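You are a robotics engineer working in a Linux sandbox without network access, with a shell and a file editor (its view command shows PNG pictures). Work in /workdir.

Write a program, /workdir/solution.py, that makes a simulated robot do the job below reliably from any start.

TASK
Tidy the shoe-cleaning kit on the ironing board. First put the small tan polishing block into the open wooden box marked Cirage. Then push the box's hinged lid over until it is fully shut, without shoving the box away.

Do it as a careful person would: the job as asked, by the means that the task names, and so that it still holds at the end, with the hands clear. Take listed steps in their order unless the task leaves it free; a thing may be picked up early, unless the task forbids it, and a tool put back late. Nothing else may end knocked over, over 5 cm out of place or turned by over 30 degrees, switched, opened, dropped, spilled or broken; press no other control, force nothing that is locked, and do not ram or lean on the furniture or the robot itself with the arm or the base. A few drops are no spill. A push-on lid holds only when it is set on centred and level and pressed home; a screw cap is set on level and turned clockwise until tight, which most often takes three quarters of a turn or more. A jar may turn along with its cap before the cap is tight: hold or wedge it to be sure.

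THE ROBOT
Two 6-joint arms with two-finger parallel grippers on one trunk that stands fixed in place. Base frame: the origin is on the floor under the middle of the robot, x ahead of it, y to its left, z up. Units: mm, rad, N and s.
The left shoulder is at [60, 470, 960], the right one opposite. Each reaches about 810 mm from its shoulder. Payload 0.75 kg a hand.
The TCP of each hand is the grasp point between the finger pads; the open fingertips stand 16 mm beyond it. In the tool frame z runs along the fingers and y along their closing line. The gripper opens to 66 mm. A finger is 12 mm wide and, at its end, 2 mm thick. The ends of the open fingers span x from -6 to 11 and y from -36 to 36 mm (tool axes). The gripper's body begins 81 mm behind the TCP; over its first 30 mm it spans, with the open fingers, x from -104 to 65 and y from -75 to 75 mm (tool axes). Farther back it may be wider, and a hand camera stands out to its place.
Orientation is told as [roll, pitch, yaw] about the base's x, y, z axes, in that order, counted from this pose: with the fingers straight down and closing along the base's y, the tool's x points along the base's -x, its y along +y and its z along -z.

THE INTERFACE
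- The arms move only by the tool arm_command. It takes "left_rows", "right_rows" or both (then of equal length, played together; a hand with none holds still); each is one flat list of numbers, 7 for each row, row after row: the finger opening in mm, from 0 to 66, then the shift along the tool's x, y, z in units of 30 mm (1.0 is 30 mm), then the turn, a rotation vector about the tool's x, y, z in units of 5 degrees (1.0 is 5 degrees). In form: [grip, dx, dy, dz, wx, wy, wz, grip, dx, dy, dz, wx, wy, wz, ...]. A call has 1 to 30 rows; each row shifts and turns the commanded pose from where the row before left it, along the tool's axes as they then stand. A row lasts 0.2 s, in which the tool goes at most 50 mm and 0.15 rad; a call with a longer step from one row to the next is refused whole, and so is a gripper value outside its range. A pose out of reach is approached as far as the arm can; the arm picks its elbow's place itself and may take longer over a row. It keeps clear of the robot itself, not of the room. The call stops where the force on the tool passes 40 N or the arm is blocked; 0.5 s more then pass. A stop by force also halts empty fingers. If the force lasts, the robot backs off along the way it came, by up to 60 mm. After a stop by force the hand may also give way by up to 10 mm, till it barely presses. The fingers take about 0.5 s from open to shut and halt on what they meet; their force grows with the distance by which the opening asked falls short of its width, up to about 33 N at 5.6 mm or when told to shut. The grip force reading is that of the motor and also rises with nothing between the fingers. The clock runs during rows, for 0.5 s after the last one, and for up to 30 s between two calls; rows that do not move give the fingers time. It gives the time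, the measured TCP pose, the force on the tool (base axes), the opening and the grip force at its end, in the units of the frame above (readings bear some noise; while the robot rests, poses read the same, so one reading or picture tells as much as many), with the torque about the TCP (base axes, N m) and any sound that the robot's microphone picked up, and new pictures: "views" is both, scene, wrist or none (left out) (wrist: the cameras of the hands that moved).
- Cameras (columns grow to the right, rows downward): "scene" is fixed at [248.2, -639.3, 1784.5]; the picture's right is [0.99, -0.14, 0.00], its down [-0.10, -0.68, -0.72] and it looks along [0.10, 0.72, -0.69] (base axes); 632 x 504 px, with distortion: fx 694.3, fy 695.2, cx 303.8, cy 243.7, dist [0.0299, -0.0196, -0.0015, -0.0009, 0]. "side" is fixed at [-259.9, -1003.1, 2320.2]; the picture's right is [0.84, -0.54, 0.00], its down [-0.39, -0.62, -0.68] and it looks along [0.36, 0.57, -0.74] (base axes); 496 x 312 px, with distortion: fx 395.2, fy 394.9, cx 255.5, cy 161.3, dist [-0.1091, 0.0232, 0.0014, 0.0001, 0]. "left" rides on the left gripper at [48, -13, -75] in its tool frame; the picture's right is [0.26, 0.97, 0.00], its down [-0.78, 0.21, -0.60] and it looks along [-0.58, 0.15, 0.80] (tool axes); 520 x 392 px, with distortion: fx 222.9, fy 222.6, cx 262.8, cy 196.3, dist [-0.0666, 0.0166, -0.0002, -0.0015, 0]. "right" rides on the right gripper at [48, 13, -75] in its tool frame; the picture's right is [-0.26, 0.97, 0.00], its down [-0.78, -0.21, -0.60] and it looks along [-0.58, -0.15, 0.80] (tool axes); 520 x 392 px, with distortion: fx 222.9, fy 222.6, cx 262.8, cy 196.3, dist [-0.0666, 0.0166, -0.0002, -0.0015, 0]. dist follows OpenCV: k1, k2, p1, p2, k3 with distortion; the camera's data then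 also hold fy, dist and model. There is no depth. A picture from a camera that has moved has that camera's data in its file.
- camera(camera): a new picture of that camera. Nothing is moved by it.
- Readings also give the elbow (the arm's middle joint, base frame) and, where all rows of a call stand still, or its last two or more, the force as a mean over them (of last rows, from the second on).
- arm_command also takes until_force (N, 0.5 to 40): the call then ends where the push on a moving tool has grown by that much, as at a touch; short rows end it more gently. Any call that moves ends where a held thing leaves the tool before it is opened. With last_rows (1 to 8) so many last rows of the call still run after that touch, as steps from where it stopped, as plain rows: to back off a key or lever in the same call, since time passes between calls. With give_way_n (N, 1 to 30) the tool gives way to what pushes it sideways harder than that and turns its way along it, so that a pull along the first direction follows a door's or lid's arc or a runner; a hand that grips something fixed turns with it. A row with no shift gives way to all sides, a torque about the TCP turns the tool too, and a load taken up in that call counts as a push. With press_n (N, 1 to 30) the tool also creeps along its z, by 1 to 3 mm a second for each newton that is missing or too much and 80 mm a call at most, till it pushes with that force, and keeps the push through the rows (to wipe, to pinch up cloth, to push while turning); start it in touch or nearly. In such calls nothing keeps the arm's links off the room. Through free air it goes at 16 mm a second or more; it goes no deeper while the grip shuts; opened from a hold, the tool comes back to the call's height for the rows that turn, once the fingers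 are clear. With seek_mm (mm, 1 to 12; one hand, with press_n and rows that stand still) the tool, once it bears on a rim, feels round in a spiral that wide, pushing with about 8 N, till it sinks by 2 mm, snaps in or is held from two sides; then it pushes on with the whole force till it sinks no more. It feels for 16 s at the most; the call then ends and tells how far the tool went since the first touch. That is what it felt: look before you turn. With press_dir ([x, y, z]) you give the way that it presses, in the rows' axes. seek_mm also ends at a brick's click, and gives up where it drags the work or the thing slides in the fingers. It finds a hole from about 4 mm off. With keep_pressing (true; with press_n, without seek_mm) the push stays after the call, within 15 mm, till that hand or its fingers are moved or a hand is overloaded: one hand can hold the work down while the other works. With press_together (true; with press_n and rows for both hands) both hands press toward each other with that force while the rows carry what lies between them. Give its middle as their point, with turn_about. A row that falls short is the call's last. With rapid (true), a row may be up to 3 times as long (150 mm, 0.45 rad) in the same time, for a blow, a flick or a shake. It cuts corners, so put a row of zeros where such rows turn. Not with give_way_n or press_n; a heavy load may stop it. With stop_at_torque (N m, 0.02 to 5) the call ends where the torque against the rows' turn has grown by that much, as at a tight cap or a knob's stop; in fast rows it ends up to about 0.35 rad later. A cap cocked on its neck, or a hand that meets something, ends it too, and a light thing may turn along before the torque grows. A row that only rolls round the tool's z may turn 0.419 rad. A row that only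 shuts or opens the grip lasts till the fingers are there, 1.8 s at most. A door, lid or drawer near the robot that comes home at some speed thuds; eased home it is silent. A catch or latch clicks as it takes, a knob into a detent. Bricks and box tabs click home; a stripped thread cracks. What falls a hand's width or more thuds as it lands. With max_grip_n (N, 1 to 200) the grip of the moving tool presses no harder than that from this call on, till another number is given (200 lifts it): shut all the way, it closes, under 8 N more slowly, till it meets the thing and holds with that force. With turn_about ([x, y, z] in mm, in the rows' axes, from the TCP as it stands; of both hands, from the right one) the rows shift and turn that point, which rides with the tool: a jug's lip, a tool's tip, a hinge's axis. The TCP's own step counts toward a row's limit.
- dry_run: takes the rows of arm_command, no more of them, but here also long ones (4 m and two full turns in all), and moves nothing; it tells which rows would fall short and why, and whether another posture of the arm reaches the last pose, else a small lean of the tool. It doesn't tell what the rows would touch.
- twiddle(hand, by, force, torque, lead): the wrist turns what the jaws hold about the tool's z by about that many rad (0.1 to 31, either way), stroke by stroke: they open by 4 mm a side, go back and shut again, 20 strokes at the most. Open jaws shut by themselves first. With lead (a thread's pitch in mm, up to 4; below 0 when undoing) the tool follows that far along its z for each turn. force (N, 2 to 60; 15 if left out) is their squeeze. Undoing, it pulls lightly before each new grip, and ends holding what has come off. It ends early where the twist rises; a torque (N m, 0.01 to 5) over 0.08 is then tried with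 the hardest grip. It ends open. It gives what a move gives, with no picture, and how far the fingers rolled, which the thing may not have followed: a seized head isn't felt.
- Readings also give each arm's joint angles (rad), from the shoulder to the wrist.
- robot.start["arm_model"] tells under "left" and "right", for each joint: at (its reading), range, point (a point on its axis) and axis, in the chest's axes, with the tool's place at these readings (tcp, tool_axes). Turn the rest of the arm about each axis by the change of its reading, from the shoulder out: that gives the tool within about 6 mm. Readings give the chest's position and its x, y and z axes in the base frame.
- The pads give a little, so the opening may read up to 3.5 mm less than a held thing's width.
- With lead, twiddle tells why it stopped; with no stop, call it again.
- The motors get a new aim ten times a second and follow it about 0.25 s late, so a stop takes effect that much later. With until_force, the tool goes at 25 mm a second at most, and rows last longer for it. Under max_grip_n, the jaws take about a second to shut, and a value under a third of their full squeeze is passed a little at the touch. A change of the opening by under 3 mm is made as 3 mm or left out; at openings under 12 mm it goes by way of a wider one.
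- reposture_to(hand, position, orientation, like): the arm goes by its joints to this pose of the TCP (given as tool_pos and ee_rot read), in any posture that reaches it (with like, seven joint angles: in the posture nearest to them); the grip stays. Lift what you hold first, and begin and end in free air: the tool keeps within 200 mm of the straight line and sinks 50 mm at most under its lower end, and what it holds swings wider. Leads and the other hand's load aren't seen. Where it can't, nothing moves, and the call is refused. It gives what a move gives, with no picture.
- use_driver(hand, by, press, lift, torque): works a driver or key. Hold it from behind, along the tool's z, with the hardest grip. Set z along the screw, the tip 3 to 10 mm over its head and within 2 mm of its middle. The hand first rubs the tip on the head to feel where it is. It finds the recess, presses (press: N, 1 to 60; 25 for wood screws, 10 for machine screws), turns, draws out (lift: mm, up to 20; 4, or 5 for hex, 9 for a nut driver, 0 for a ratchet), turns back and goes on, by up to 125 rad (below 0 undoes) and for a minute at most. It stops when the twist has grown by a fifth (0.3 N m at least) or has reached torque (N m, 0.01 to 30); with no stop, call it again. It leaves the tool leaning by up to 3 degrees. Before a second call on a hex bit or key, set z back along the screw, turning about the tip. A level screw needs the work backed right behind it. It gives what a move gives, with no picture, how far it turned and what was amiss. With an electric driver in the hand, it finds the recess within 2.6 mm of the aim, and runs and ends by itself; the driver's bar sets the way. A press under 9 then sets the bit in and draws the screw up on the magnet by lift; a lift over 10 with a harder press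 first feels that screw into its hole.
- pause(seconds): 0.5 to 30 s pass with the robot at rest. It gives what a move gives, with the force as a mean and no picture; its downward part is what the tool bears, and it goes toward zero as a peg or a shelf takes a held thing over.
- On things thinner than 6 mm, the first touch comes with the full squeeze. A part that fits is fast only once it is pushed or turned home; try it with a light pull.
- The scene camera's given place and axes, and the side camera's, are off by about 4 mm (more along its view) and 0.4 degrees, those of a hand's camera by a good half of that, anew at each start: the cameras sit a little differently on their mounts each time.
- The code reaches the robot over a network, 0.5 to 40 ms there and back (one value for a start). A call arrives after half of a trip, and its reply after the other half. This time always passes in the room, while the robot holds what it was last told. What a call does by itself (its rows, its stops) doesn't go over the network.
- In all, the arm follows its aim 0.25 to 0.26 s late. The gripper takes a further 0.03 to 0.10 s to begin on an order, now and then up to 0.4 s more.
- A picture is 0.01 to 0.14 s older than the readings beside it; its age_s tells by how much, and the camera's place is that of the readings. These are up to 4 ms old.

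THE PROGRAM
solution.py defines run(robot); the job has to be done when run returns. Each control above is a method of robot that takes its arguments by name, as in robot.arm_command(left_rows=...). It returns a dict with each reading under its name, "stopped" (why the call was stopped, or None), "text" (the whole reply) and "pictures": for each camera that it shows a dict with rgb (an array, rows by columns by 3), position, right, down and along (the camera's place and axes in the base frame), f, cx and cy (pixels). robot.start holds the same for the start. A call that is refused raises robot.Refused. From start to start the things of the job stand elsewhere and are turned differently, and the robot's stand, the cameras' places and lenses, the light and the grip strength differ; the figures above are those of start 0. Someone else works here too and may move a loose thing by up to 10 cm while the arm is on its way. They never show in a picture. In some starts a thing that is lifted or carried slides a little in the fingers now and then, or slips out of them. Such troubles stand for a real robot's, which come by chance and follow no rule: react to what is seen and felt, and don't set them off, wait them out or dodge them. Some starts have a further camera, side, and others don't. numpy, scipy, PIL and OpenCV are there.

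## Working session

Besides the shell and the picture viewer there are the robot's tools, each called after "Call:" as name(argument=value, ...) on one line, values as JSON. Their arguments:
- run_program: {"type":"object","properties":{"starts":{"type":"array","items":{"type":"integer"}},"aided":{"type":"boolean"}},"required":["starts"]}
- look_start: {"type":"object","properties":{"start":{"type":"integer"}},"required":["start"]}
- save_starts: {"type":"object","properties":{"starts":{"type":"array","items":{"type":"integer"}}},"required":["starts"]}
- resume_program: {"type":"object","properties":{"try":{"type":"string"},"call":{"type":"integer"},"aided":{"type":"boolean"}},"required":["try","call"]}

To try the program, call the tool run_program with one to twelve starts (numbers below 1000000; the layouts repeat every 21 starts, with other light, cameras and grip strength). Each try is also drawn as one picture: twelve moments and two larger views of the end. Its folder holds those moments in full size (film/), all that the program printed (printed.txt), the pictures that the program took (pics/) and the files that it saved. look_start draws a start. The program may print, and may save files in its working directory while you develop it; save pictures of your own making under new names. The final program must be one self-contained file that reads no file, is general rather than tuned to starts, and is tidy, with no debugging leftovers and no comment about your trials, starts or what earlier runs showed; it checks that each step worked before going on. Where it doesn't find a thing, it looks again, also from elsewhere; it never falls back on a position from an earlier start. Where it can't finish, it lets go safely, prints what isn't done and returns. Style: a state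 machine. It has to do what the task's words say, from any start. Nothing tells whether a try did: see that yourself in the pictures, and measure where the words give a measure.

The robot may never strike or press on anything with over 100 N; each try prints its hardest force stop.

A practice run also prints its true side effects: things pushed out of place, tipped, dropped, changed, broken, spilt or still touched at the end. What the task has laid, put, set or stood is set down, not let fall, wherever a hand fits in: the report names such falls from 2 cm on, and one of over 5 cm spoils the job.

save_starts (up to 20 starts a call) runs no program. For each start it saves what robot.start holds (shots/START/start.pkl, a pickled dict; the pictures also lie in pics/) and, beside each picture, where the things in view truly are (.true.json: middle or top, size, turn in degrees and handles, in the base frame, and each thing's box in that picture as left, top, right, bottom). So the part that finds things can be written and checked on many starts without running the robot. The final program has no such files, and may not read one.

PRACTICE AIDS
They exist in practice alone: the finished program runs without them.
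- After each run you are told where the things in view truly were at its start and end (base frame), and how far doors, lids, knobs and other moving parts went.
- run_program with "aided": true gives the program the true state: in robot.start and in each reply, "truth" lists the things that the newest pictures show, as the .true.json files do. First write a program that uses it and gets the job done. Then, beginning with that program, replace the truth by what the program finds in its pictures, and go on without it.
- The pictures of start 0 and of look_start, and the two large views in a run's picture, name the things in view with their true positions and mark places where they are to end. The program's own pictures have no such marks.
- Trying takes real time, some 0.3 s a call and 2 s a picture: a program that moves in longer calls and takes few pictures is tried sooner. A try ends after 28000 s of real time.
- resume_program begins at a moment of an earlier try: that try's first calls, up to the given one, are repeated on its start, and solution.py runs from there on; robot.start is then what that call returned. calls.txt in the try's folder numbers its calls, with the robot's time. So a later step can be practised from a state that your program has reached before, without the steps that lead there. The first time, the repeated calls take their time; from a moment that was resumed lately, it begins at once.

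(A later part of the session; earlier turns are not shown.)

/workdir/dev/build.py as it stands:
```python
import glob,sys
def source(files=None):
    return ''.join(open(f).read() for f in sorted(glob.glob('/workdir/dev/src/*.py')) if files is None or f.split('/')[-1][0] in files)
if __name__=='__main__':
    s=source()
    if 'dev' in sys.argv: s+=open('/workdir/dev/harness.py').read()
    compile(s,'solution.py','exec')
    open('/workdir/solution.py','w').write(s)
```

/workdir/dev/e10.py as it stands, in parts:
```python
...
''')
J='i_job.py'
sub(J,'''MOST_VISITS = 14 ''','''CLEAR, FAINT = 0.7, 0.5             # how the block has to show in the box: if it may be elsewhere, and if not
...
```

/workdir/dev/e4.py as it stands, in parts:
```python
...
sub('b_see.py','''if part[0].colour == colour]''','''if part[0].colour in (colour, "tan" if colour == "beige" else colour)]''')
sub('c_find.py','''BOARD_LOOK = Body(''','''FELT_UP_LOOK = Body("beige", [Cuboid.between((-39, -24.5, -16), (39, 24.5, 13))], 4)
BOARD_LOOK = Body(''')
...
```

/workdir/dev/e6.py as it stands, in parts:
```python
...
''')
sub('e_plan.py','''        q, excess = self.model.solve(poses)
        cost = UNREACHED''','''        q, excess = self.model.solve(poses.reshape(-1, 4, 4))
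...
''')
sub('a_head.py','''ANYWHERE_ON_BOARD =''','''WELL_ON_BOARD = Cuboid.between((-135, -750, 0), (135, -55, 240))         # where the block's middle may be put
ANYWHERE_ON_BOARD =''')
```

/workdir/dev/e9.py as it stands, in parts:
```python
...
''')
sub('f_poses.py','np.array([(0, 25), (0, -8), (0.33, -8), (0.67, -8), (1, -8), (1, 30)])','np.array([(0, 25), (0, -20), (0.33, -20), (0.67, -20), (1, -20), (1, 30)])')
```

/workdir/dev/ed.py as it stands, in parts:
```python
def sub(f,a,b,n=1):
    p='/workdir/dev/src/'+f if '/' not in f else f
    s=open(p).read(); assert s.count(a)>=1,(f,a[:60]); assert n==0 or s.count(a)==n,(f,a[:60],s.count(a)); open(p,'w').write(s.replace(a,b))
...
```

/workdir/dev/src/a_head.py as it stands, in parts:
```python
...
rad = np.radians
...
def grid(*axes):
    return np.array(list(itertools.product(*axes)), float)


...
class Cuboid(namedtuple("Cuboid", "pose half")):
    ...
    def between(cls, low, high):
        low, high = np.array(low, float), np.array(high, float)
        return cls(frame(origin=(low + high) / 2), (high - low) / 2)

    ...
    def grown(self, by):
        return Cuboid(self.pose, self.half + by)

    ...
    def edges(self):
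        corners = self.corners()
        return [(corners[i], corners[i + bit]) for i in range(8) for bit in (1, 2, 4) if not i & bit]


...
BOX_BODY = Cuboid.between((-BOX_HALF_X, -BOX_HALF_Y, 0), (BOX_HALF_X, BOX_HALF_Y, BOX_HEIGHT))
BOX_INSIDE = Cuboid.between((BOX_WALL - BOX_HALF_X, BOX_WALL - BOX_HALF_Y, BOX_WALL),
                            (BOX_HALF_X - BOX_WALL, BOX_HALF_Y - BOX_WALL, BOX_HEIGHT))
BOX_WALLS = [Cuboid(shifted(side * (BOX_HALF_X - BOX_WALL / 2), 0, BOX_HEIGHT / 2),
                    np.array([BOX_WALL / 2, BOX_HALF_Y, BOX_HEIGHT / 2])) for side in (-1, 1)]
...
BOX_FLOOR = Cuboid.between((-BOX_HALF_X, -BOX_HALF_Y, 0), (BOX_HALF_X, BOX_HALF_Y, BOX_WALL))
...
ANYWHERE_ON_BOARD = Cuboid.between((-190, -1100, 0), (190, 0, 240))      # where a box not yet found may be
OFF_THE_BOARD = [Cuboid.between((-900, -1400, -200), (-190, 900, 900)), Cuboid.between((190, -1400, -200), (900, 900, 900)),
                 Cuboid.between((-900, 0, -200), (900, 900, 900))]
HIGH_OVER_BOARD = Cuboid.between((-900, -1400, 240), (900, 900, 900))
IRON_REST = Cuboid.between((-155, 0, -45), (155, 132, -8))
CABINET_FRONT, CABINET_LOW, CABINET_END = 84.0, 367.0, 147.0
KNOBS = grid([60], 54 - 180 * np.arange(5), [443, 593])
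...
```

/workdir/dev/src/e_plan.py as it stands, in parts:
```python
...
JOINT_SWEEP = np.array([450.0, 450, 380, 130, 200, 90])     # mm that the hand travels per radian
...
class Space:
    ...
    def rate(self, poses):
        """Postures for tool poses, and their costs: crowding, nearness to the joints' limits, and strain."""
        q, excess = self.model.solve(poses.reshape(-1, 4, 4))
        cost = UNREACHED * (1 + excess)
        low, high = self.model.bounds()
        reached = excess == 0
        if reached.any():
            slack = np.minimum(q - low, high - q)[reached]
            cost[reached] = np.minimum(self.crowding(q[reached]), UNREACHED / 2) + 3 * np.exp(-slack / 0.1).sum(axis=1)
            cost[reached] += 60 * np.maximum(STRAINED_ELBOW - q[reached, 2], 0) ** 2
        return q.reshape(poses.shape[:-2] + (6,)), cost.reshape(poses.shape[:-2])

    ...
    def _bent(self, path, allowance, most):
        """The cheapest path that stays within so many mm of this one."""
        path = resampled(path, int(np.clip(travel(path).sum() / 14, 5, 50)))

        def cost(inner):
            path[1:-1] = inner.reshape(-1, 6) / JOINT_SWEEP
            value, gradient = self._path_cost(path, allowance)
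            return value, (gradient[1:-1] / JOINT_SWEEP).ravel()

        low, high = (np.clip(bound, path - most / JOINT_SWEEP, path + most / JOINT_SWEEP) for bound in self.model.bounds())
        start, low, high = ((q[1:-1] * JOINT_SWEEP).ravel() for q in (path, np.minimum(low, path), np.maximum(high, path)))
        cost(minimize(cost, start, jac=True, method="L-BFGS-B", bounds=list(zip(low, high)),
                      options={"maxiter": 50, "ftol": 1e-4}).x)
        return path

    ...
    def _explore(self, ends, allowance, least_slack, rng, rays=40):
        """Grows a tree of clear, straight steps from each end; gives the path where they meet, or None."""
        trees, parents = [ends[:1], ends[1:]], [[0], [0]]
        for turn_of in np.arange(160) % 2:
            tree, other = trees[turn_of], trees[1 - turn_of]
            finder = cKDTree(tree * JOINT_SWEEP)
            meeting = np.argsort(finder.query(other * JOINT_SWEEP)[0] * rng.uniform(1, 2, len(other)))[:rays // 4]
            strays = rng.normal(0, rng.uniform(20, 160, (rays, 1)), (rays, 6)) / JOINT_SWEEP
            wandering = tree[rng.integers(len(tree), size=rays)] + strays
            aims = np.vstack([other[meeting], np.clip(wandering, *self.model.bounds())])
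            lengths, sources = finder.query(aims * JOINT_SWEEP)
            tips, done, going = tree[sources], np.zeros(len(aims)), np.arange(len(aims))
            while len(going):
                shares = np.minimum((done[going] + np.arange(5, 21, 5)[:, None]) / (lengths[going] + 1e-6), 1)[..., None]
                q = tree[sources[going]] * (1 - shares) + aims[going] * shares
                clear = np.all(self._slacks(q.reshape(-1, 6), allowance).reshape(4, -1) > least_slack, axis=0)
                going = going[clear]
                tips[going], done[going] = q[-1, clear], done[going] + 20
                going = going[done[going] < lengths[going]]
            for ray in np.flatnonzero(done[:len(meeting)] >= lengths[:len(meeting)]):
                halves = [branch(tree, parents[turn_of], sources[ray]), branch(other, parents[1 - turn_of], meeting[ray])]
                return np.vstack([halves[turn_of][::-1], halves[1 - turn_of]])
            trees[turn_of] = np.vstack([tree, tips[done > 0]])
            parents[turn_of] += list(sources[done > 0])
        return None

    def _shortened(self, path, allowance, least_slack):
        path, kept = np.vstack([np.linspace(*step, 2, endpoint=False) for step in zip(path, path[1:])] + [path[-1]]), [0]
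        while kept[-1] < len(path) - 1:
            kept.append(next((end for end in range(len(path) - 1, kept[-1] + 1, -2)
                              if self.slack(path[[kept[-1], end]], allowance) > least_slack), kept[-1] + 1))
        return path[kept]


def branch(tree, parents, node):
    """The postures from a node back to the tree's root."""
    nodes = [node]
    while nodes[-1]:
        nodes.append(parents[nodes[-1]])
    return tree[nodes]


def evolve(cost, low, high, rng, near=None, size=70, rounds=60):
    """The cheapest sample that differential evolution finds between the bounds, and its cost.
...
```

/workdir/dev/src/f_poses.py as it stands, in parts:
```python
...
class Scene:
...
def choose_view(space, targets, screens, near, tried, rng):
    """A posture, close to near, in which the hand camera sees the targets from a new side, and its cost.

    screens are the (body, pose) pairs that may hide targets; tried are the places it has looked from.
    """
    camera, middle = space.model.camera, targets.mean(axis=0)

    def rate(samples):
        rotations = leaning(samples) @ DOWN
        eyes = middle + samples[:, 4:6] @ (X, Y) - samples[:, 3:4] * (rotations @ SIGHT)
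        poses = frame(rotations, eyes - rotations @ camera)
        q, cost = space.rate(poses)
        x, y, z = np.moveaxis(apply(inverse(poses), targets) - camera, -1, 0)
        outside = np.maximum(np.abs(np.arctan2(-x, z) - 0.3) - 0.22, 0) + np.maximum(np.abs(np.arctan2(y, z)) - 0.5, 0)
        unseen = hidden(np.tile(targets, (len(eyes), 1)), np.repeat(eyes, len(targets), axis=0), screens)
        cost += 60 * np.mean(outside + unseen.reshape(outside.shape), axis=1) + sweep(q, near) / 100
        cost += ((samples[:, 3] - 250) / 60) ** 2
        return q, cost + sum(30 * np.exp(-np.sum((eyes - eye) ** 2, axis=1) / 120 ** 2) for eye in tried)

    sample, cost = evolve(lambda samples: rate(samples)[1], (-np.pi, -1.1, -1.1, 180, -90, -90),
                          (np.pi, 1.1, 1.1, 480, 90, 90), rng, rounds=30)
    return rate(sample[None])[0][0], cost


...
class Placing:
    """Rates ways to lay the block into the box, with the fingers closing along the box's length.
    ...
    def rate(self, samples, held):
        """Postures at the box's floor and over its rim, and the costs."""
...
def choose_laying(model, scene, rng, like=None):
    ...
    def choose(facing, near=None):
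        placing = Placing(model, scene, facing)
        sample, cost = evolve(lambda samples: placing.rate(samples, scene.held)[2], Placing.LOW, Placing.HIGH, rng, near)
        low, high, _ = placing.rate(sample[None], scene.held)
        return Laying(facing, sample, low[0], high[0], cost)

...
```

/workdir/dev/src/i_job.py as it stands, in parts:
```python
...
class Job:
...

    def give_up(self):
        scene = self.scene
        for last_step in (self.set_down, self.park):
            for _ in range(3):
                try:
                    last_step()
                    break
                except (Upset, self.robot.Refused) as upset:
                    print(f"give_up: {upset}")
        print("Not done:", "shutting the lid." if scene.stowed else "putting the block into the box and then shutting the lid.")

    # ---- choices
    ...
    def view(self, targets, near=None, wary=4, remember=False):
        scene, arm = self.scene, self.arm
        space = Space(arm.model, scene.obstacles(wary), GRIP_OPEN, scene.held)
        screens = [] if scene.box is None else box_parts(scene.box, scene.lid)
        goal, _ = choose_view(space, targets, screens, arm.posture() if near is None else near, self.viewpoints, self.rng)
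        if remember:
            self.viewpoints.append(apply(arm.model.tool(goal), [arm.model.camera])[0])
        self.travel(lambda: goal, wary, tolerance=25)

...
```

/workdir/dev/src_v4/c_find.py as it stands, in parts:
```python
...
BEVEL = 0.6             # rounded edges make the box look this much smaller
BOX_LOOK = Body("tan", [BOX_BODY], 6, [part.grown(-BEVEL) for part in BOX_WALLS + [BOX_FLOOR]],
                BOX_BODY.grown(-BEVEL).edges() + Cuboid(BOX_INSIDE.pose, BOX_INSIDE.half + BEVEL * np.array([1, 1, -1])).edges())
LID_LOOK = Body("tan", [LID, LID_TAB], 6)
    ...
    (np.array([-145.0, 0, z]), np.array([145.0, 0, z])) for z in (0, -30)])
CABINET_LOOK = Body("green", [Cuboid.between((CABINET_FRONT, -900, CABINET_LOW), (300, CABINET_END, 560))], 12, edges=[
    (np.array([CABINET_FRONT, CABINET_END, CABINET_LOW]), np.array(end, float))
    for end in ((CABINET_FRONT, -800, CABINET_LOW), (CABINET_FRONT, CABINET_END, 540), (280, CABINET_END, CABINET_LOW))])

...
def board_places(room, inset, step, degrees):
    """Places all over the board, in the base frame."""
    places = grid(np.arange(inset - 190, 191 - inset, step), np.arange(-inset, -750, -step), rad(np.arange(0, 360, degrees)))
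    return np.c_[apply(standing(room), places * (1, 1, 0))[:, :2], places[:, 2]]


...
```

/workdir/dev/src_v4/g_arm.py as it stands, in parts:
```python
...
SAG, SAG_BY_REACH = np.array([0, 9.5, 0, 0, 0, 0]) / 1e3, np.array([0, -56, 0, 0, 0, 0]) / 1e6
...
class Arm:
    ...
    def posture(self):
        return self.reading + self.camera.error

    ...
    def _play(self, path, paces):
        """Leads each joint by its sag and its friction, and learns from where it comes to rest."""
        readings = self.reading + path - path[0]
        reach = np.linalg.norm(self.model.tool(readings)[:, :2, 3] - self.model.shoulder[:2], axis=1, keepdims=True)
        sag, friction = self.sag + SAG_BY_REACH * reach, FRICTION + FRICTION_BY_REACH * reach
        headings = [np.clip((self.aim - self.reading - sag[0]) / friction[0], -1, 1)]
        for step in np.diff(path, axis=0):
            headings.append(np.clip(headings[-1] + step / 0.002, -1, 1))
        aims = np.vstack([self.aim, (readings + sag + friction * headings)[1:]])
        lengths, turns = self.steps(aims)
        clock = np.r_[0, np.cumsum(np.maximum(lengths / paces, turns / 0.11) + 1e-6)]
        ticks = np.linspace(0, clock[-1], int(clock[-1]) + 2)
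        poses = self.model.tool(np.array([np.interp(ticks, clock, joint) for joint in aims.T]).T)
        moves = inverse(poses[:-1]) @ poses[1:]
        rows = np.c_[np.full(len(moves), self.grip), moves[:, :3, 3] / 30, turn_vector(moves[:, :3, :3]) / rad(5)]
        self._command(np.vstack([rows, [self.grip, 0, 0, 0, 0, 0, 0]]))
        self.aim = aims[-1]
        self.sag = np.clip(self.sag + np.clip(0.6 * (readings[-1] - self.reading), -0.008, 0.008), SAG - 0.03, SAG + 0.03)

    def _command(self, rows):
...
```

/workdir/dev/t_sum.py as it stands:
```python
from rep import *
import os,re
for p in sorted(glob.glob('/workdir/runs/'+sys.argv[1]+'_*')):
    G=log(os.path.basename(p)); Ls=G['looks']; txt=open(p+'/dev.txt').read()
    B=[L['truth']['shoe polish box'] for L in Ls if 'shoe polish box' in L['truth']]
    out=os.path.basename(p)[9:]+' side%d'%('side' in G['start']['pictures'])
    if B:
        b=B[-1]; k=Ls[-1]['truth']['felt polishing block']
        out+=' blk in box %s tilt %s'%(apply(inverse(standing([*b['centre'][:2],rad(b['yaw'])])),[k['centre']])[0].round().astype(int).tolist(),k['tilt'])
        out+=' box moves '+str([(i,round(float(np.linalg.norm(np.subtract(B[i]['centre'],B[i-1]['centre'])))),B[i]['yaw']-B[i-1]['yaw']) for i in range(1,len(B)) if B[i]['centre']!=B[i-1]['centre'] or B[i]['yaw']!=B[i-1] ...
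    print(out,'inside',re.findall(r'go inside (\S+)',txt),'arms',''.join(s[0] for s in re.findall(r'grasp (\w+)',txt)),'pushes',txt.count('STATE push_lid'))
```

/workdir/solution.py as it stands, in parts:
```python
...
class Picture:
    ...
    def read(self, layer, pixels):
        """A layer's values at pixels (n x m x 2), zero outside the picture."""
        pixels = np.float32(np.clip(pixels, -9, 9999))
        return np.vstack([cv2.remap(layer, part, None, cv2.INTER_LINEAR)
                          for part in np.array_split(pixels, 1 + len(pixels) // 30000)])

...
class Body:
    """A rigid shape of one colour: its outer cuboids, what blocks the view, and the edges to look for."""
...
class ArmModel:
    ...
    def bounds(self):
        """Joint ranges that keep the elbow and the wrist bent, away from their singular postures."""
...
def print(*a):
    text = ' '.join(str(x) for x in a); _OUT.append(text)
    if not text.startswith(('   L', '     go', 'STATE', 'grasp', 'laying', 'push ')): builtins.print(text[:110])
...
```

```bash
cd /workdir/dev; cp -r src src_v5; cat > /tmp/e.py <<'EOF'
from ed import *
sub('a_head.py','''OFF_THE_BOARD = [Cuboid.between((-900, -1400, -200), (-190, 900, 900)), Cuboid.between((190, -1400, -200), (900, 900, 900)),
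                 Cuboid.between((-900, 0, -200), (900, 900, 900))]''','''OFF_THE_BOARD = [
    Cuboid.between((-900, -1400, -200), (-190, 900, 900)),
    Cuboid.between((190, -1400, -200), (900, 900, 900)),
    Cuboid.between((-900, 0, -200), (900, 900, 900)),
]''')
sub('c_find.py','''BOX_LOOK = Body("tan", [BOX_BODY], 6, [part.grown(-BEVEL) for part in BOX_WALLS + [BOX_FLOOR]],
                BOX_BODY.grown(-BEVEL).edges() + Cuboid(BOX_INSIDE.pose, BOX_INSIDE.half + BEVEL * np.array([1, 1, -1])).edges())''',
'''BOX_LOOK = Body("tan", [BOX_BODY], 6, [part.grown(-BEVEL) for part in BOX_WALLS + [BOX_FLOOR]],
                BOX_BODY.grown(-BEVEL).edges() + BOX_INSIDE.grown(BEVEL * (X + Y - Z)).edges())''')
sub('c_find.py','''    (np.array([CABINET_FRONT, CABINET_END, CABINET_LOW]), np.array(end, float))
    for end in ((CABINET_FRONT, -800, CABINET_LOW), (CABINET_FRONT, CABINET_END, 540), (280, CABINET_END, CABINET_LOW))])''',
'''    (CABINET_CORNER, CABINET_CORNER + way) for way in (-947 * Y, 173 * Z, 196 * X)])''')
sub('c_find.py','''CABINET_LOOK = Body(''','''CABINET_CORNER = np.array([CABINET_FRONT, CABINET_END, CABINET_LOW])
CABINET_LOOK = Body(''')
sub('c_find.py','''    places = grid(np.arange(inset - 190, 191 - inset, step), np.arange(-inset, -750, -step), rad(np.arange(0, 360, degrees)))
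''','''    across, lengthwise = np.arange(inset - 190, 191 - inset, step), np.arange(-inset, -750, -step)
    places = grid(across, lengthwise, rad(np.arange(0, 360, degrees)))
''')
sub('e_plan.py','''        low, high = (np.clip(bound, path - most / JOINT_SWEEP, path + most / JOINT_SWEEP) for bound in self.model.bounds())
        start, low, high = ((q[1:-1] * JOINT_SWEEP).ravel() for q in (path, np.minimum(low, path), np.maximum(high, path)))
        cost(minimize(cost, start, jac=True, method="L-BFGS-B", bounds=list(zip(low, high)),
''','''        low, high = self.model.bounds()
        low, high = np.clip(low, path - most / JOINT_SWEEP, path), np.clip(high, path, path + most / JOINT_SWEEP)
        start, low, high = ((q[1:-1] * JOINT_SWEEP).ravel() for q in (path, low, high))
        cost(minimize(cost, start, jac=True, method="L-BFGS-B", bounds=list(zip(low, high)),
''')
sub('e_plan.py','''                shares = np.minimum((done[going] + np.arange(5, 21, 5)[:, None]) / (lengths[going] + 1e-6), 1)[..., None]
''','''                reaches = done[going] + np.arange(5, 21, 5)[:, None]
                shares = np.minimum(reaches / (lengths[going] + 1e-6), 1)[..., None]
''')
sub('e_plan.py','''                halves = [branch(tree, parents[turn_of], sources[ray]), branch(other, parents[1 - turn_of], meeting[ray])]
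''','''                halves = [branch(tree, parents[turn_of], sources[ray]),
                          branch(other, parents[1 - turn_of], meeting[ray])]
''')
sub('e_plan.py','''        path, kept = np.vstack([np.linspace(*step, 2, endpoint=False) for step in zip(path, path[1:])] + [path[-1]]), [0]
''','''        path = np.vstack([np.linspace(*step, 2, endpoint=False) for step in zip(path, path[1:])] + [path[-1]])
        kept = [0]
''')
sub('f_poses.py','''        sample, cost = evolve(lambda samples: placing.rate(samples, scene.held)[2], Placing.LOW, Placing.HIGH, rng, near)
''','''        sample, cost = evolve(lambda samples: placing.rate(samples, scene.held)[2],
                              Placing.LOW, Placing.HIGH, rng, near)
''')
sub('g_arm.py','''        self.sag = np.clip(self.sag + np.clip(0.6 * (readings[-1] - self.reading), -0.008, 0.008), SAG - 0.03, SAG + 0.03)
''','''        correction = np.clip(0.6 * (readings[-1] - self.reading), -0.008, 0.008)
        self.sag = np.clip(self.sag + correction, SAG - 0.03, SAG + 0.03)
''')
sub('i_job.py','''        print("Not done:", "shutting the lid." if scene.stowed else "putting the block into the box and then shutting the lid.")
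''','''        print("Not done:", *([] if self.scene.stowed else ["putting the block into the box, and"]), "shutting the lid.")
''')
sub('i_job.py','''    def give_up(self):
        scene = self.scene
''','''    def give_up(self):
''')
sub('i_job.py','''        goal, _ = choose_view(space, targets, screens, arm.posture() if near is None else near, self.viewpoints, self.rng)
''','''        near = arm.posture() if near is None else near
        goal = choose_view(space, targets, screens, near, self.viewpoints, self.rng)
''')
sub('f_poses.py','''in which the hand camera sees the targets from a new side, and its cost.''','''in which the hand camera sees the targets from a new side.''')
sub('f_poses.py','''    sample, cost = evolve(lambda samples: rate(samples)[1], (-np.pi, -1.1, -1.1, 180, -90, -90),
                          (np.pi, 1.1, 1.1, 480, 90, 90), rng, rounds=30)
    return rate(sample[None])[0][0], cost
''','''    sample, _ = evolve(lambda samples: rate(samples)[1], (-np.pi, -1.1, -1.1, 180, -90, -90),
                       (np.pi, 1.1, 1.1, 480, 90, 90), rng, rounds=30)
    return rate(sample[None])[0][0]
''')
EOF
PYTHONPATH=. python /tmp/e.py; awk 'length>120 {print FILENAME": "FNR": "length}' src/*; python build.py; cat > t_unused.py <<'EOF'
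import ast,re,collections
s=open('/workdir/solution.py').read(); t=ast.parse(s)
loads=collections.Counter(); 
for n in ast.walk(t):
    if isinstance(n,ast.Name) and isinstance(n.ctx,ast.Load): loads[n.id]+=1
    if isinstance(n,ast.Attribute) and isinstance(n.ctx,ast.Load): loads[n.attr]+=1
for n in ast.walk(t):
    if isinstance(n,(ast.FunctionDef,ast.ClassDef)) and not loads[n.name]: print('unused def',n.name)
    if isinstance(n,ast.Attribute) and isinstance(n.ctx,ast.Store) and not loads[n.attr]: print('unused attr',n.attr)
    if isinstance(n,ast.Name) and isinstance(n.ctx,ast.Store) and not loads[n.id] and n.id!='_': print('unused name',n.id,n.lineno)
    if isinstance(n,ast.FunctionDef):
        st={m.id for m in ast.walk(n) if isinstance(m,ast.Name) and isinstance(m.ctx,ast.Store)}|{a.arg for a in n.args.args}
        ld={m.id for m in ast.walk(n) if isinstance(m,ast.Name) and isinstance(m.ctx,ast.Load)}
        for x in st-ld-{'_','self'}: print('unused local',n.name,x)
EOF
python t_unused.py; cat fake.py | head -40
```

```text
unused def __init__
unused def __init__
unused def __init__
unused def __init__
unused def __init__
unused def __init__
unused def __init__
unused def __init__
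unused def __init__
unused def __init__
unused def __init__
unused def __init__
# dry test of the control flow: a fake robot that follows its commands exactly and returns the start pictures
import sys; sys.path.insert(0,'/workdir'); from common import load
exec(open('/workdir/solution.py').read())
st,th=load(int(sys.argv[1]))
class R:
    start=st
    class Refused(Exception): pass
    def __init__(s): s.m={k:ArmModel(st,k) for k in('left','right')}; s.p={k:m.tool(m.rest) for k,m in s.m.items()}; s.n=0
    def camera(s,camera):
        s.n+=1
        if s.n>4: raise SystemExit
        return {'pictures':{camera:st['pictures'][camera]}}
    def arm_command(s,**kw):
        (k,rows),=kw.items(); k=k[:-5]; rows=np.array(rows).reshape(-1,7)
        assert np.linalg.norm(rows[:,1:4],axis=1).max()*30<50 and np.linalg.norm(rows[:,4:],axis=1).max()*rad(5)<.15
        for r in rows: s.p[k]=s.p[k]@frame(turn(r[4:]*rad(5)),r[1:4]*30)
        q=s.m[k].solve(s.p[k][None])[0][0]; d=dict(st); d['pictures']={}; d[k+'_joint angles']=np.insert(q,2,0); d['stopped']=None; print(len(rows),'rows'); return d
run(R())
```

```bash
cd /workdir/dev; export OMP_NUM_THREADS=1; python fake.py 3 2>&1 | tail -3; for r in 007 008 010 011; do python t_sum.py $r 2>&1 | grep -o '^[0-9]* side.\|box moves \[[^]]*\]' | paste - - | grep -v '\[\]'; done; cat t_boxmove.py | head -30
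```

```text
15 rows
survey: the box is not where it was
13 side1	box moves [(16, 1, 0.0)]
20 side1	box moves [(24, 2, 0.0), (25, 2, 0.0), (26, 3, 0.0)]
104 side1	box moves [(20, 1, 1.0)]
108 side1	box moves [(30, 1, 0.0), (31, 1, 0.0)]
125 side1	box moves [(22, 5, 2.0)]
from rep import *
import os
rng=np.random.default_rng(int(sys.argv[1])); runs=[os.path.basename(p) for p in sorted(glob.glob('/workdir/runs/010_*')+glob.glob('/workdir/runs/008_*'))]
bad=0;n=0;ts=[]
for r in runs:
    G=log(r)
    for i in rng.choice(np.arange(1,len(G['looks'])-3),3,replace=False):
        good=G['looks'][i]['after']['scene']
        w,arm,L=watch_at(G,i,'before'); sc=w.scene
        a=rng.uniform(0,7); sc.box=sc.box+np.r_[rng.uniform(25,100)*np.array([np.cos(a),np.sin(a)]),rng.uniform(-.3,.3)]
        if len(sys.argv)>2: w.cameras.pop('side')
        t=time.time(); w.look(arm); ts.append(time.time()-t); e=moved_by(standing(sc.box),standing(good['box'])); n+=1
        d=moved_by(arm.pose(),arm.model.tool(arm.reading+L['after']['errors'][arm.side][0]))
        if e>8 or d>8 or not w.sees_box or abs(sc.lid-good['lid'])>.1: bad+=1; print(r,i,'err %.0f hand %.0f lid %.0f/%.0f'%(e,d,np.degrees(sc.lid),np.degrees(good['lid'])),w.sees_box,w.box_fit.support,w.box_fit.length,flush=True)
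print(bad,'of',n,'time',np.mean(ts))
```

Call:
run_program(starts=[400,401,402,403,404,415])

```text
start 400: the program ran to its end; ended at 116 s after 119 calls; force stops 0; side effects: none; picture: runs/016_start400/film.png
truly, at the start (base frame, mm): felt polishing block middle [337.0, 76.0, 895.0], turned -46.0 degrees; shoe polish box middle [448.0, 221.0, 929.0], turned -11.0 degrees; shoe polish box lid middle [462.0, 296.0, 1039.0], turned to 100.3 degrees (shut 0.0, open 105.0); corks drawer middle [380.0, 380.0, 1316.0], slid to 0.0 (shut 0.0, open 133.0); string drawer middle [508.0, 253.0, 1316.0], slid to 0.0 (shut 0.0, open 133.0); nuts drawer middle [380.0, 380.0, 1466.0], slid to 0.0 (shut 0.0, open 133.0); soap drawer middle [508.0, 253.0, 1466.0], slid to 0.0 (shut 0.0, open 133.0); pegs drawer middle [635.0, 126.0, 1316.0], slid to 0.0 (shut 0.0, open 133.0); back kitchen light switch middle [241.0, 679.0, 1193.0], turned to 22.0 degrees (shut -22.0, open 22.0); sewing box middle [483.0, 326.0, 1600.0], turned -43.0 degrees
truly, at the end (base frame, mm): shoe polish box middle [448.0, 221.0, 929.0], turned -11.0 degrees; shoe polish box lid middle [448.0, 220.0, 983.0], turned to -0.0 degrees (shut 0.0, open 105.0); corks drawer middle [380.0, 380.0, 1316.0], slid to 0.0 (shut 0.0, open 133.0); string drawer middle [508.0, 253.0, 1316.0], slid to 0.0 (shut 0.0, open 133.0); nuts drawer middle [380.0, 380.0, 1466.0], slid to 0.0 (shut 0.0, open 133.0)
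truly, parts that move: shoe polish box lid turns from 0 (shut) to 105 (open) degrees: 100.3 at the start, -0 to 100.4 on the way, -0 at the end; corks drawer slides from 0 (shut) to 133 (open) mm: 0 at the start, 0 to 0 on the way, 0 at the end; string drawer slides from 0 (shut) to 133 (open) mm: 0 at the start, 0 to 0 on the way, 0 at the end; nuts drawer slides from 0 (shut) to 133 (open) mm: 0 at the start, 0 to 0 on the way, 0 at the end; soap drawer slides from 0 (shut) to 133 (open) mm: 0 at the start, 0 to 0 on the way, 0 at the end; pegs drawer slides from 0 (shut) to 133 (open) mm: 0 at the start, 0 to 0 on the way, 0 at the end; back kitchen light switch turns from -22 (shut) to 22 (open) degrees: 22 at the start, 22 to 22 on the way, 22 at the end
The block is in the box and the lid is shut.

start 401: the program ran to its end; ended at 120 s after 126 calls; force stops 0; side effects: none; picture: runs/016_start401/film.png
truly, at the start (base frame, mm): felt polishing block middle [257.0, -235.0, 895.0], turned 42.0 degrees; shoe polish box middle [502.0, -188.0, 929.0], turned 148.0 degrees; shoe polish box lid middle [462.0, -253.0, 1039.0], turned to 100.3 degrees (shut 0.0, open 105.0); pegs drawer middle [538.0, -360.0, 1316.0], slid to 0.0 (shut 0.0, open 133.0); string drawer middle [538.0, -180.0, 1316.0], slid to 0.0 (shut 0.0, open 133.0); moulds drawer middle [538.0, -360.0, 1466.0], slid to 0.0 (shut 0.0, open 133.0); soap drawer middle [538.0, -180.0, 1466.0], slid to 0.0 (shut 0.0, open 133.0); lids drawer middle [538.0, -540.0, 1316.0], slid to 0.0 (shut 0.0, open 133.0); corks drawer middle [538.0, 0.0, 1316.0], slid to 0.0 (shut 0.0, open 133.0); creased napkin middle [402.0, -445.0, 880.0], its own corners [[283.0, -318.0, 880.0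], [272.0, -544.0, 883.0], [502.0, -559.0, 880.0], [515.0, -335.0, 881.0]], 100% lying open; back kitchen light switch middle [650.0, 310.0, 1193.0], turned to 22.0 degrees (shut -22.0, open 22.0); bay drawer middle [538.0, -540.0, 1466.0], slid to 0.0 (shut 0.0, open 133.0); nuts drawer middle [538.0, 0.0, 1466.0], slid to 0.0 (shut 0.0, open 133.0)
truly, at the end (base frame, mm): shoe polish box middle [502.0, -188.0, 929.0], turned 148.0 degrees; shoe polish box lid middle [502.0, -187.0, 983.0], turned to -0.0 degrees (shut 0.0, open 105.0); string drawer middle [538.0, -180.0, 1316.0], slid to 0.0 (shut 0.0, open 133.0); corks drawer middle [538.0, 0.0, 1316.0], slid to 0.0 (shut 0.0, open 133.0); pegs drawer middle [538.0, -360.0, 1316.0], slid to 0.0 (shut 0.0, open 133.0); back kitchen light switch middle [650.0, 310.0, 1193.0], turned to 22.0 degrees (shut -22.0, open 22.0); creased napkin middle [402.0, -445.0, 880.0], its own corners [[283.0, -318.0, 880.0], [272.0, -544.0, 883.0], [502.0, -559.0, 880.0], [515.0, -335.0, 881.0]], 100% lying open; soap drawer middle [538.0, -180.0, 1466.0], slid to 0.0 (shut 0.0, open 133.0); nuts drawer middle [538.0, 0.0, 1466.0], slid to 0.0 (shut 0.0, open 133.0)
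truly, parts that move: shoe polish box lid turns from 0 (shut) to 105 (open) degrees: 100.3 at the start, -0 to 100.4 on the way, -0 at the end; pegs drawer slides from 0 (shut) to 133 (open) mm: 0 at the start, 0 to 0 on the way, 0 at the end; string drawer slides from 0 (shut) to 133 (open) mm: 0 at the start, 0 to 0 on the way, 0 at the end; moulds drawer slides from 0 (shut) to 133 (open) mm: 0 at the start, 0 to 0 on the way, 0 at the end; soap drawer slides from 0 (shut) to 133 (open) mm: 0 at the start, 0 to 0 on the way, 0 at the end; lids drawer slides from 0 (shut) to 133 (open) mm: 0 at the start, 0 to 0 on the way, 0 at the end; corks drawer slides from 0 (shut) to 133 (open) mm: 0 at the start, 0 to 0 on the way, 0 at the end; back kitchen light switch turns from -22 (shut) to 22 (open) degrees: 22 at the start, 22 to 22 on the way, 22 at the end
The block is in the box and the lid is shut.

start 402: the program ran to its end; ended at 110 s after 107 calls; force stops 0; side effects: none; picture: runs/016_start402/film.png
truly, at the start (base frame, mm): felt polishing block middle [252.0, -135.0, 895.0], turned 130.0 degrees; shoe polish box middle [466.0, -170.0, 929.0], turned -33.0 degrees; shoe polish box lid middle [507.0, -106.0, 1039.0], turned to 100.3 degrees (shut 0.0, open 105.0); pegs drawer middle [538.0, -360.0, 1316.0], slid to 0.0 (shut 0.0, open 133.0); string drawer middle [538.0, -180.0, 1316.0], slid to 0.0 (shut 0.0, open 133.0); lids drawer middle [538.0, -540.0, 1316.0], slid to 0.0 (shut 0.0, open 133.0); moulds drawer middle [538.0, -360.0, 1466.0], slid to 0.0 (shut 0.0, open 133.0); creased napkin middle [402.0, -445.0, 880.0], its own corners [[283.0, -318.0, 880.0], [272.0, -544.0, 883.0], [502.0, -559.0, 880.0],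 [515.0, -335.0, 881.0]], 100% lying open; soap drawer middle [538.0, -180.0, 1466.0], slid to 0.0 (shut 0.0, open 133.0); back kitchen light switch middle [650.0, 310.0, 1193.0], turned to 22.0 degrees (shut -22.0, open 22.0); corks drawer middle [538.0, 0.0, 1316.0], slid to 0.0 (shut 0.0, open 133.0); bay drawer middle [538.0, -540.0, 1466.0], slid to 0.0 (shut 0.0, open 133.0)
truly, at the end (base frame, mm): shoe polish box middle [466.0, -170.0, 929.0], turned -33.0 degrees; shoe polish box lid middle [466.0, -171.0, 983.0], turned to -0.0 degrees (shut 0.0, open 105.0); corks drawer middle [538.0, 0.0, 1316.0], slid to 0.0 (shut 0.0, open 133.0); string drawer middle [538.0, -180.0, 1316.0], slid to 0.0 (shut 0.0, open 133.0); back kitchen light switch middle [650.0, 310.0, 1193.0], turned to 22.0 degrees (shut -22.0, open 22.0); creased napkin middle [402.0, -445.0, 880.0], its own corners [[283.0, -318.0, 880.0], [272.0, -544.0, 883.0], [502.0, -559.0, 880.0], [515.0, -335.0, 881.0]], 100% lying open
truly, parts that move: shoe polish box lid turns from 0 (shut) to 105 (open) degrees: 100.3 at the start, -0 to 100.6 on the way, -0 at the end; pegs drawer slides from 0 (shut) to 133 (open) mm: 0 at the start, 0 to 0 on the way, 0 at the end; string drawer slides from 0 (shut) to 133 (open) mm: 0 at the start, 0 to 0 on the way, 0 at the end; lids drawer slides from 0 (shut) to 133 (open) mm: 0 at the start, 0 to 0 on the way, 0 at the end; moulds drawer slides from 0 (shut) to 133 (open) mm: 0 at the start, 0 to 0 on the way, 0 at the end; soap drawer slides from 0 (shut) to 133 (open) mm: 0 at the start, 0 to 0 on the way, 0 at the end; back kitchen light switch turns from -22 (shut) to 22 (open) degrees: 22 at the start, 22 to 22 on the way, 22 at the end;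 corks drawer slides from 0 (shut) to 133 (open) mm: 0 at the start, 0 to 0 on the way, 0 at the end
The block is in the box and the lid is shut.

start 403: the program ran to its end; ended at 160 s after 130 calls; force stops 0; side effects: none; picture: runs/016_start403/film.png
truly, at the start (base frame, mm): felt polishing block middle [297.0, 9.0, 895.0], turned 13.0 degrees; shoe polish box middle [483.0, -26.0, 929.0], turned -49.0 degrees; shoe polish box lid middle [541.0, 24.0, 1039.0], turned to 100.3 degrees (shut 0.0, open 105.0); napkin middle [448.0, -560.0, 881.0], its own corners [[340.0, -466.0, 880.0], [340.0, -471.0, 881.0], [346.0, -470.0, 882.0], [350.0, -467.0, 883.0]], 26% lying open; lids drawer middle [588.0, -390.0, 1316.0], slid to 0.0 (shut 0.0, open 133.0); creased napkin middle [452.0, -295.0, 880.0], its own corners [[333.0, -168.0, 880.0], [322.0, -394.0, 883.0], [553.0, -408.0, 880.0], [565.0, -185.0, 881.0]], 100% lying open; ironing board middle [447.0, -399.0, 439.0], turned -90.0 degrees; pegs drawer middle [588.0, -210.0, 1316.0], slid to 0.0 (shut 0.0, open 133.0); bay drawer middle [588.0, -390.0, 1466.0], slid to 0.0 (shut 0.0, open 133.0)
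truly, at the end (base frame, mm): shoe polish box middle [483.0, -26.0, 929.0], turned -49.0 degrees; shoe polish box lid middle [482.0, -27.0, 983.0], turned to -0.0 degrees (shut 0.0, open 105.0); creased napkin middle [452.0, -295.0, 880.0], its own corners [[333.0, -168.0, 880.0], [322.0, -394.0, 883.0], [553.0, -408.0, 880.0], [565.0, -185.0, 881.0]], 100% lying open; pegs drawer middle [588.0, -210.0, 1316.0], slid to 0.0 (shut 0.0, open 133.0); string drawer middle [588.0, -30.0, 1316.0], slid to 0.0 (shut 0.0, open 133.0); lids drawer middle [588.0, -390.0, 1316.0], slid to 0.0 (shut 0.0, open 133.0); ironing board middle [447.0, -399.0, 439.0], turned -90.0 degrees; moulds drawer middle [588.0, -210.0, 1466.0], slid to 0.0 (shut 0.0, open 133.0); corks drawer middle [588.0, 150.0, 1316.0], slid to 0.0 (shut 0.0, open 133.0); soap drawer middle [588.0, -30.0, 1466.0], slid to 0.0 (shut 0.0, open 133.0); napkin middle [448.0, -560.0, 881.0], its own corners [[340.0, -466.0, 880.0], [340.0, -471.0, 881.0], [346.0, -470.0, 882.0], [350.0, -467.0, 883.0]], 26% lying open; bay drawer middle [588.0, -390.0, 1466.0], slid to 0.0 (shut 0.0, open 133.0)
truly, parts that move: shoe polish box lid turns from 0 (shut) to 105 (open) degrees: 100.3 at the start, -0 to 100.5 on the way, -0 at the end; lids drawer slides from 0 (shut) to 133 (open) mm: 0 at the start, 0 to 0 on the way, 0 at the end; pegs drawer slides from 0 (shut) to 133 (open) mm: 0 at the start, 0 to 0 on the way, 0 at the end; bay drawer slides from 0 (shut) to 133 (open) mm: 0 at the start, 0 to 0 on the way, 0 at the end; string drawer slides from 0 (shut) to 133 (open) mm: 0 at the start, 0 to 0 on the way, 0 at the end; back kitchen light switch turns from -22 (shut) to 22 (open) degrees: 22 at the start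, 22 to 22 on the way, 22 at the end; corks drawer slides from 0 (shut) to 133 (open) mm: 0 at the start, 0 to 0 on the way, 0 at the end; soap drawer slides from 0 (shut) to 133 (open) mm: 0 at the start, 0 to 0 on the way, 0 at the end
The block is in the box and the lid is shut.

start 404: the program ran to its end; ended at 177 s after 167 calls; force stops 0; side effects: none; picture: runs/016_start404/film.png
truly, at the start (base frame, mm): felt polishing block middle [266.0, -231.0, 895.0], turned -67.0 degrees; shoe polish box middle [477.0, -157.0, 929.0], turned 99.0 degrees; shoe polish box lid middle [402.0, -169.0, 1039.0], turned to 100.3 degrees (shut 0.0, open 105.0); string drawer middle [538.0, -180.0, 1316.0], slid to 0.0 (shut 0.0, open 133.0); pegs drawer middle [538.0, -360.0, 1316.0], slid to 0.0 (shut 0.0, open 133.0); corks drawer middle [538.0, 0.0, 1316.0], slid to 0.0 (shut 0.0, open 133.0); soap drawer middle [538.0, -180.0, 1466.0], slid to 0.0 (shut 0.0, open 133.0); back kitchen light switch middle [650.0, 310.0, 1193.0], turned to 22.0 degrees (shut -22.0, open 22.0); moulds drawer middle [538.0, -360.0, 1466.0], slid to 0.0 (shut 0.0, open 133.0); soap block middle [580.0, -180.0, 1452.0], turned -90.0 degrees; creased napkin middle [402.0, -445.0, 880.0], its own corners [[283.0, -318.0, 880.0], [272.0, -544.0, 883.0], [503.0, -558.0, 880.0], [515.0, -335.0, 881.0]], 100% lying open; lids drawer middle [538.0, -540.0, 1316.0], slid to 0.0 (shut 0.0, open 133.0); nuts drawer middle [538.0, 0.0, 1466.0], slid to 0.0 (shut 0.0, open 133.0); little cake mould middle [616.0, -360.0, 1447.0], turned -90.0 degrees
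truly, at the end (base frame, mm): shoe polish box middle [477.0, -157.0, 929.0], turned 99.0 degrees; shoe polish box lid middle [478.0, -157.0, 983.0], turned to -0.0 degrees (shut 0.0, open 105.0); corks drawer middle [538.0, 0.0, 1316.0], slid to 0.0 (shut 0.0, open 133.0); string drawer middle [538.0, -180.0, 1316.0], slid to 0.0 (shut 0.0, open 133.0); back kitchen light switch middle [650.0, 310.0, 1193.0], turned to 22.0 degrees (shut -22.0, open 22.0); creased napkin middle [402.0, -445.0, 880.0], its own corners [[283.0, -318.0, 880.0], [272.0, -544.0, 883.0], [503.0, -558.0, 880.0], [515.0, -335.0, 881.0]], 100% lying open; pegs drawer middle [538.0, -360.0, 1316.0], slid to 0.0 (shut 0.0, open 133.0); nuts drawer middle [538.0, 0.0, 1466.0], slid to 0.0 (shut 0.0, open 133.0)
truly, parts that move: shoe polish box lid turns from 0 (shut) to 105 (open) degrees: 100.3 at the start, -0 to 100.4 on the way, -0 at the end; string drawer slides from 0 (shut) to 133 (open) mm: 0 at the start, 0 to 0 on the way, 0 at the end; pegs drawer slides from 0 (shut) to 133 (open) mm: 0 at the start, 0 to 0 on the way, 0 at the end; corks drawer slides from 0 (shut) to 133 (open) mm: 0 at the start, 0 to 0 on the way, 0 at the end; soap drawer slides from 0 (shut) to 133 (open) mm: 0 at the start, 0 to 0 on the way, 0 at the end; back kitchen light switch turns from -22 (shut) to 22 (open) degrees: 22 at the start, 22 to 22 on the way, 22 at the end; moulds drawer slides from 0 (shut) to 133 (open) mm: 0 at the start, 0 to 0 on the way, 0 at the end; lids drawer slides from 0 (shut) to 133 (open) mm: 0 at the start, 0 to 0 on the way, 0 at the end
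The block is in the box and the lid is shut.

start 415: the program ran to its end; ended at 190 s after 194 calls; force stops 0; side effects: none; picture: runs/016_start415/film.png
truly, at the start (base frame, mm): felt polishing block middle [352.0, 85.0, 895.0], turned -3.0 degrees; shoe polish box middle [513.0, 157.0, 929.0], turned 105.0 degrees; shoe polish box lid middle [440.0, 137.0, 1039.0], turned to 100.3 degrees (shut 0.0, open 105.0); corks drawer middle [451.0, 380.0, 1316.0], slid to 0.0 (shut 0.0, open 133.0); string drawer middle [578.0, 253.0, 1316.0], slid to 0.0 (shut 0.0, open 133.0); nuts drawer middle [451.0, 380.0, 1466.0], slid to 0.0 (shut 0.0, open 133.0); soap drawer middle [578.0, 253.0, 1466.0], slid to 0.0 (shut 0.0, open 133.0); pegs drawer middle [706.0, 126.0, 1316.0], slid to 0.0 (shut 0.0, open 133.0)
truly, at the end (base frame, mm): shoe polish box middle [513.0, 157.0, 929.0], turned 105.0 degrees; shoe polish box lid middle [514.0, 157.0, 983.0], turned to -0.0 degrees (shut 0.0, open 105.0); string drawer middle [578.0, 253.0, 1316.0], slid to 0.0 (shut 0.0, open 133.0); creased napkin middle [669.0, -30.0, 880.0], its own corners [[496.0, -24.0, 880.0], [647.0, -192.0, 883.0], [821.0, -40.0, 880.0], [672.0, 127.0, 881.0]], 100% lying open; corks drawer middle [451.0, 380.0, 1316.0], slid to 0.0 (shut 0.0, open 133.0); pegs drawer middle [706.0, 126.0, 1316.0], slid to 0.0 (shut 0.0, open 133.0)
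truly, parts that move: shoe polish box lid turns from 0 (shut) to 105 (open) degrees: 100.3 at the start, -0 to 100.5 on the way, -0 at the end; corks drawer slides from 0 (shut) to 133 (open) mm: 0 at the start, 0 to 0 on the way, 0 at the end; string drawer slides from 0 (shut) to 133 (open) mm: 0 at the start, 0 to 0 on the way, 0 at the end; nuts drawer slides from 0 (shut) to 133 (open) mm: 0 at the start, 0 to 0 on the way, 0 at the end; soap drawer slides from 0 (shut) to 133 (open) mm: 0 at the start, 0 to 0 on the way, 0 at the end; pegs drawer slides from 0 (shut) to 133 (open) mm: 0 at the start, 0 to 0 on the way, 0 at the end; back kitchen light switch turns from -22 (shut) to 22 (open) degrees: 22 at the start, 22 to 22 on the way, 22 at the end; lids drawer slides from 0 (shut) to 133 (open) mm: 0 at the start, 0 to 0 on the way, 0 at the end
reach_block: the block is not where it was
The block is in the box and the lid is shut.
```

View /workdir/runs/016_start415/film.png

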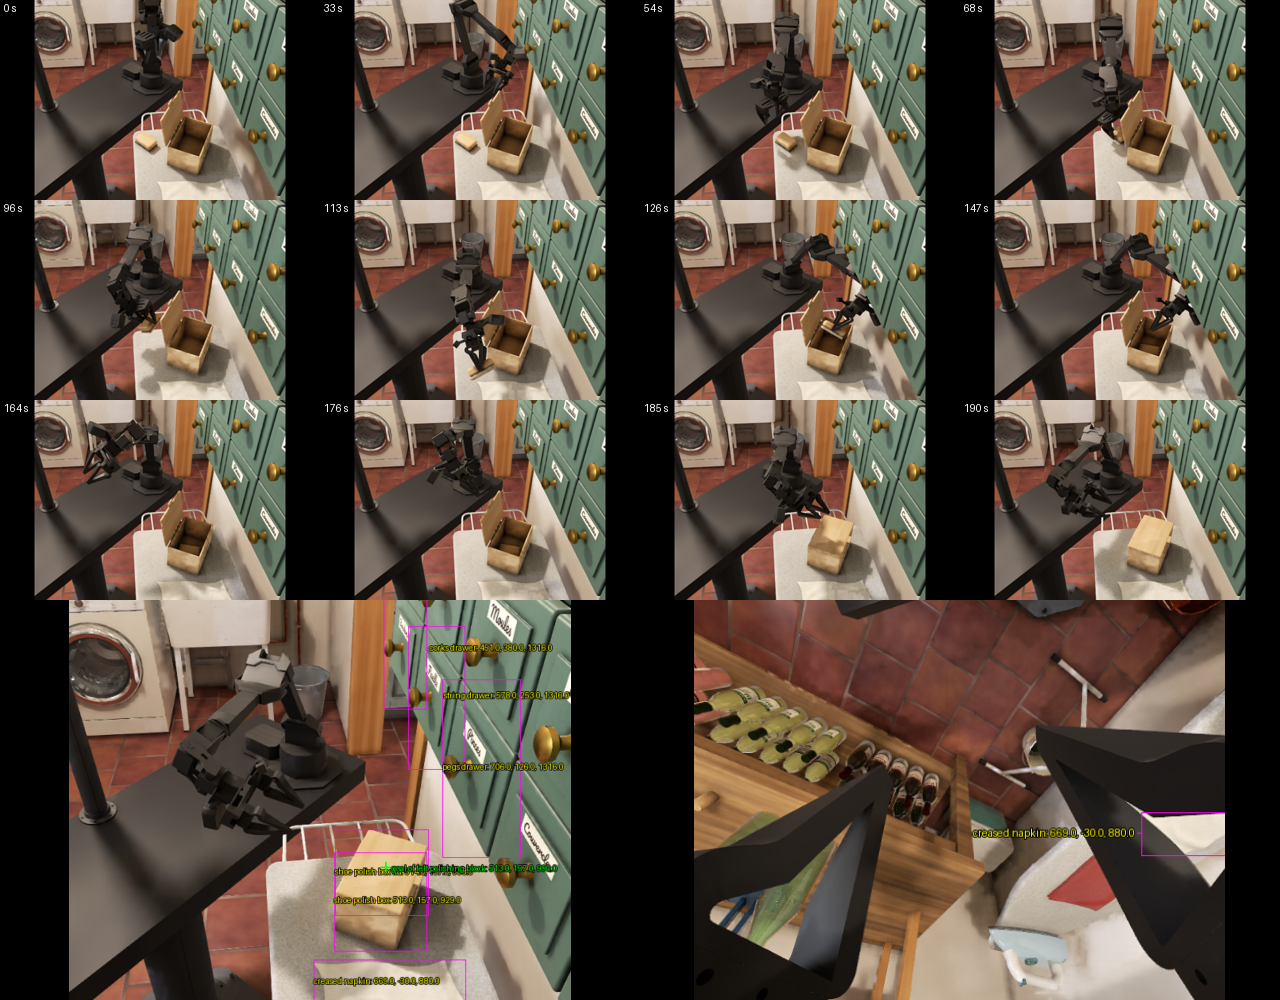

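```bash
cd /workdir/runs/016_start415; ls; ls pics | head -8; ls pics | wc -l; ls film; head -12 calls.txt | cut -c1-200; grep -n -i 'thud' calls.txt | cut -c1-200 | head
```

```text
calls.txt
film
film.png
pics
printed.txt
solution.py
000_left.json
000_left.png
000_right.json
000_right.png
000_scene.json
000_scene.png
000_side.json
000_side.png
296
00_0s.png
01_33s.png
02_54s.png
03_68s.png
04_96s.png
05_113s.png
06_126s.png
07_147s.png
08_164s.png
09_176s.png
10_185s.png
11_190s.png
1 21.5 s arm_command
2 21.5 s camera
3 21.6 s camera
4 21.7 s camera
5 27.1 s arm_command
6 27.1 s camera
7 27.2 s camera
8 27.2 s camera
9 30.2 s arm_command
10 30.2 s camera
11 30.3 s camera
12 30.3 s camera
```

```bash
cd /workdir/dev; cp ../solution.py final_v1.py; python build.py dev
```

```text
(no output)
```

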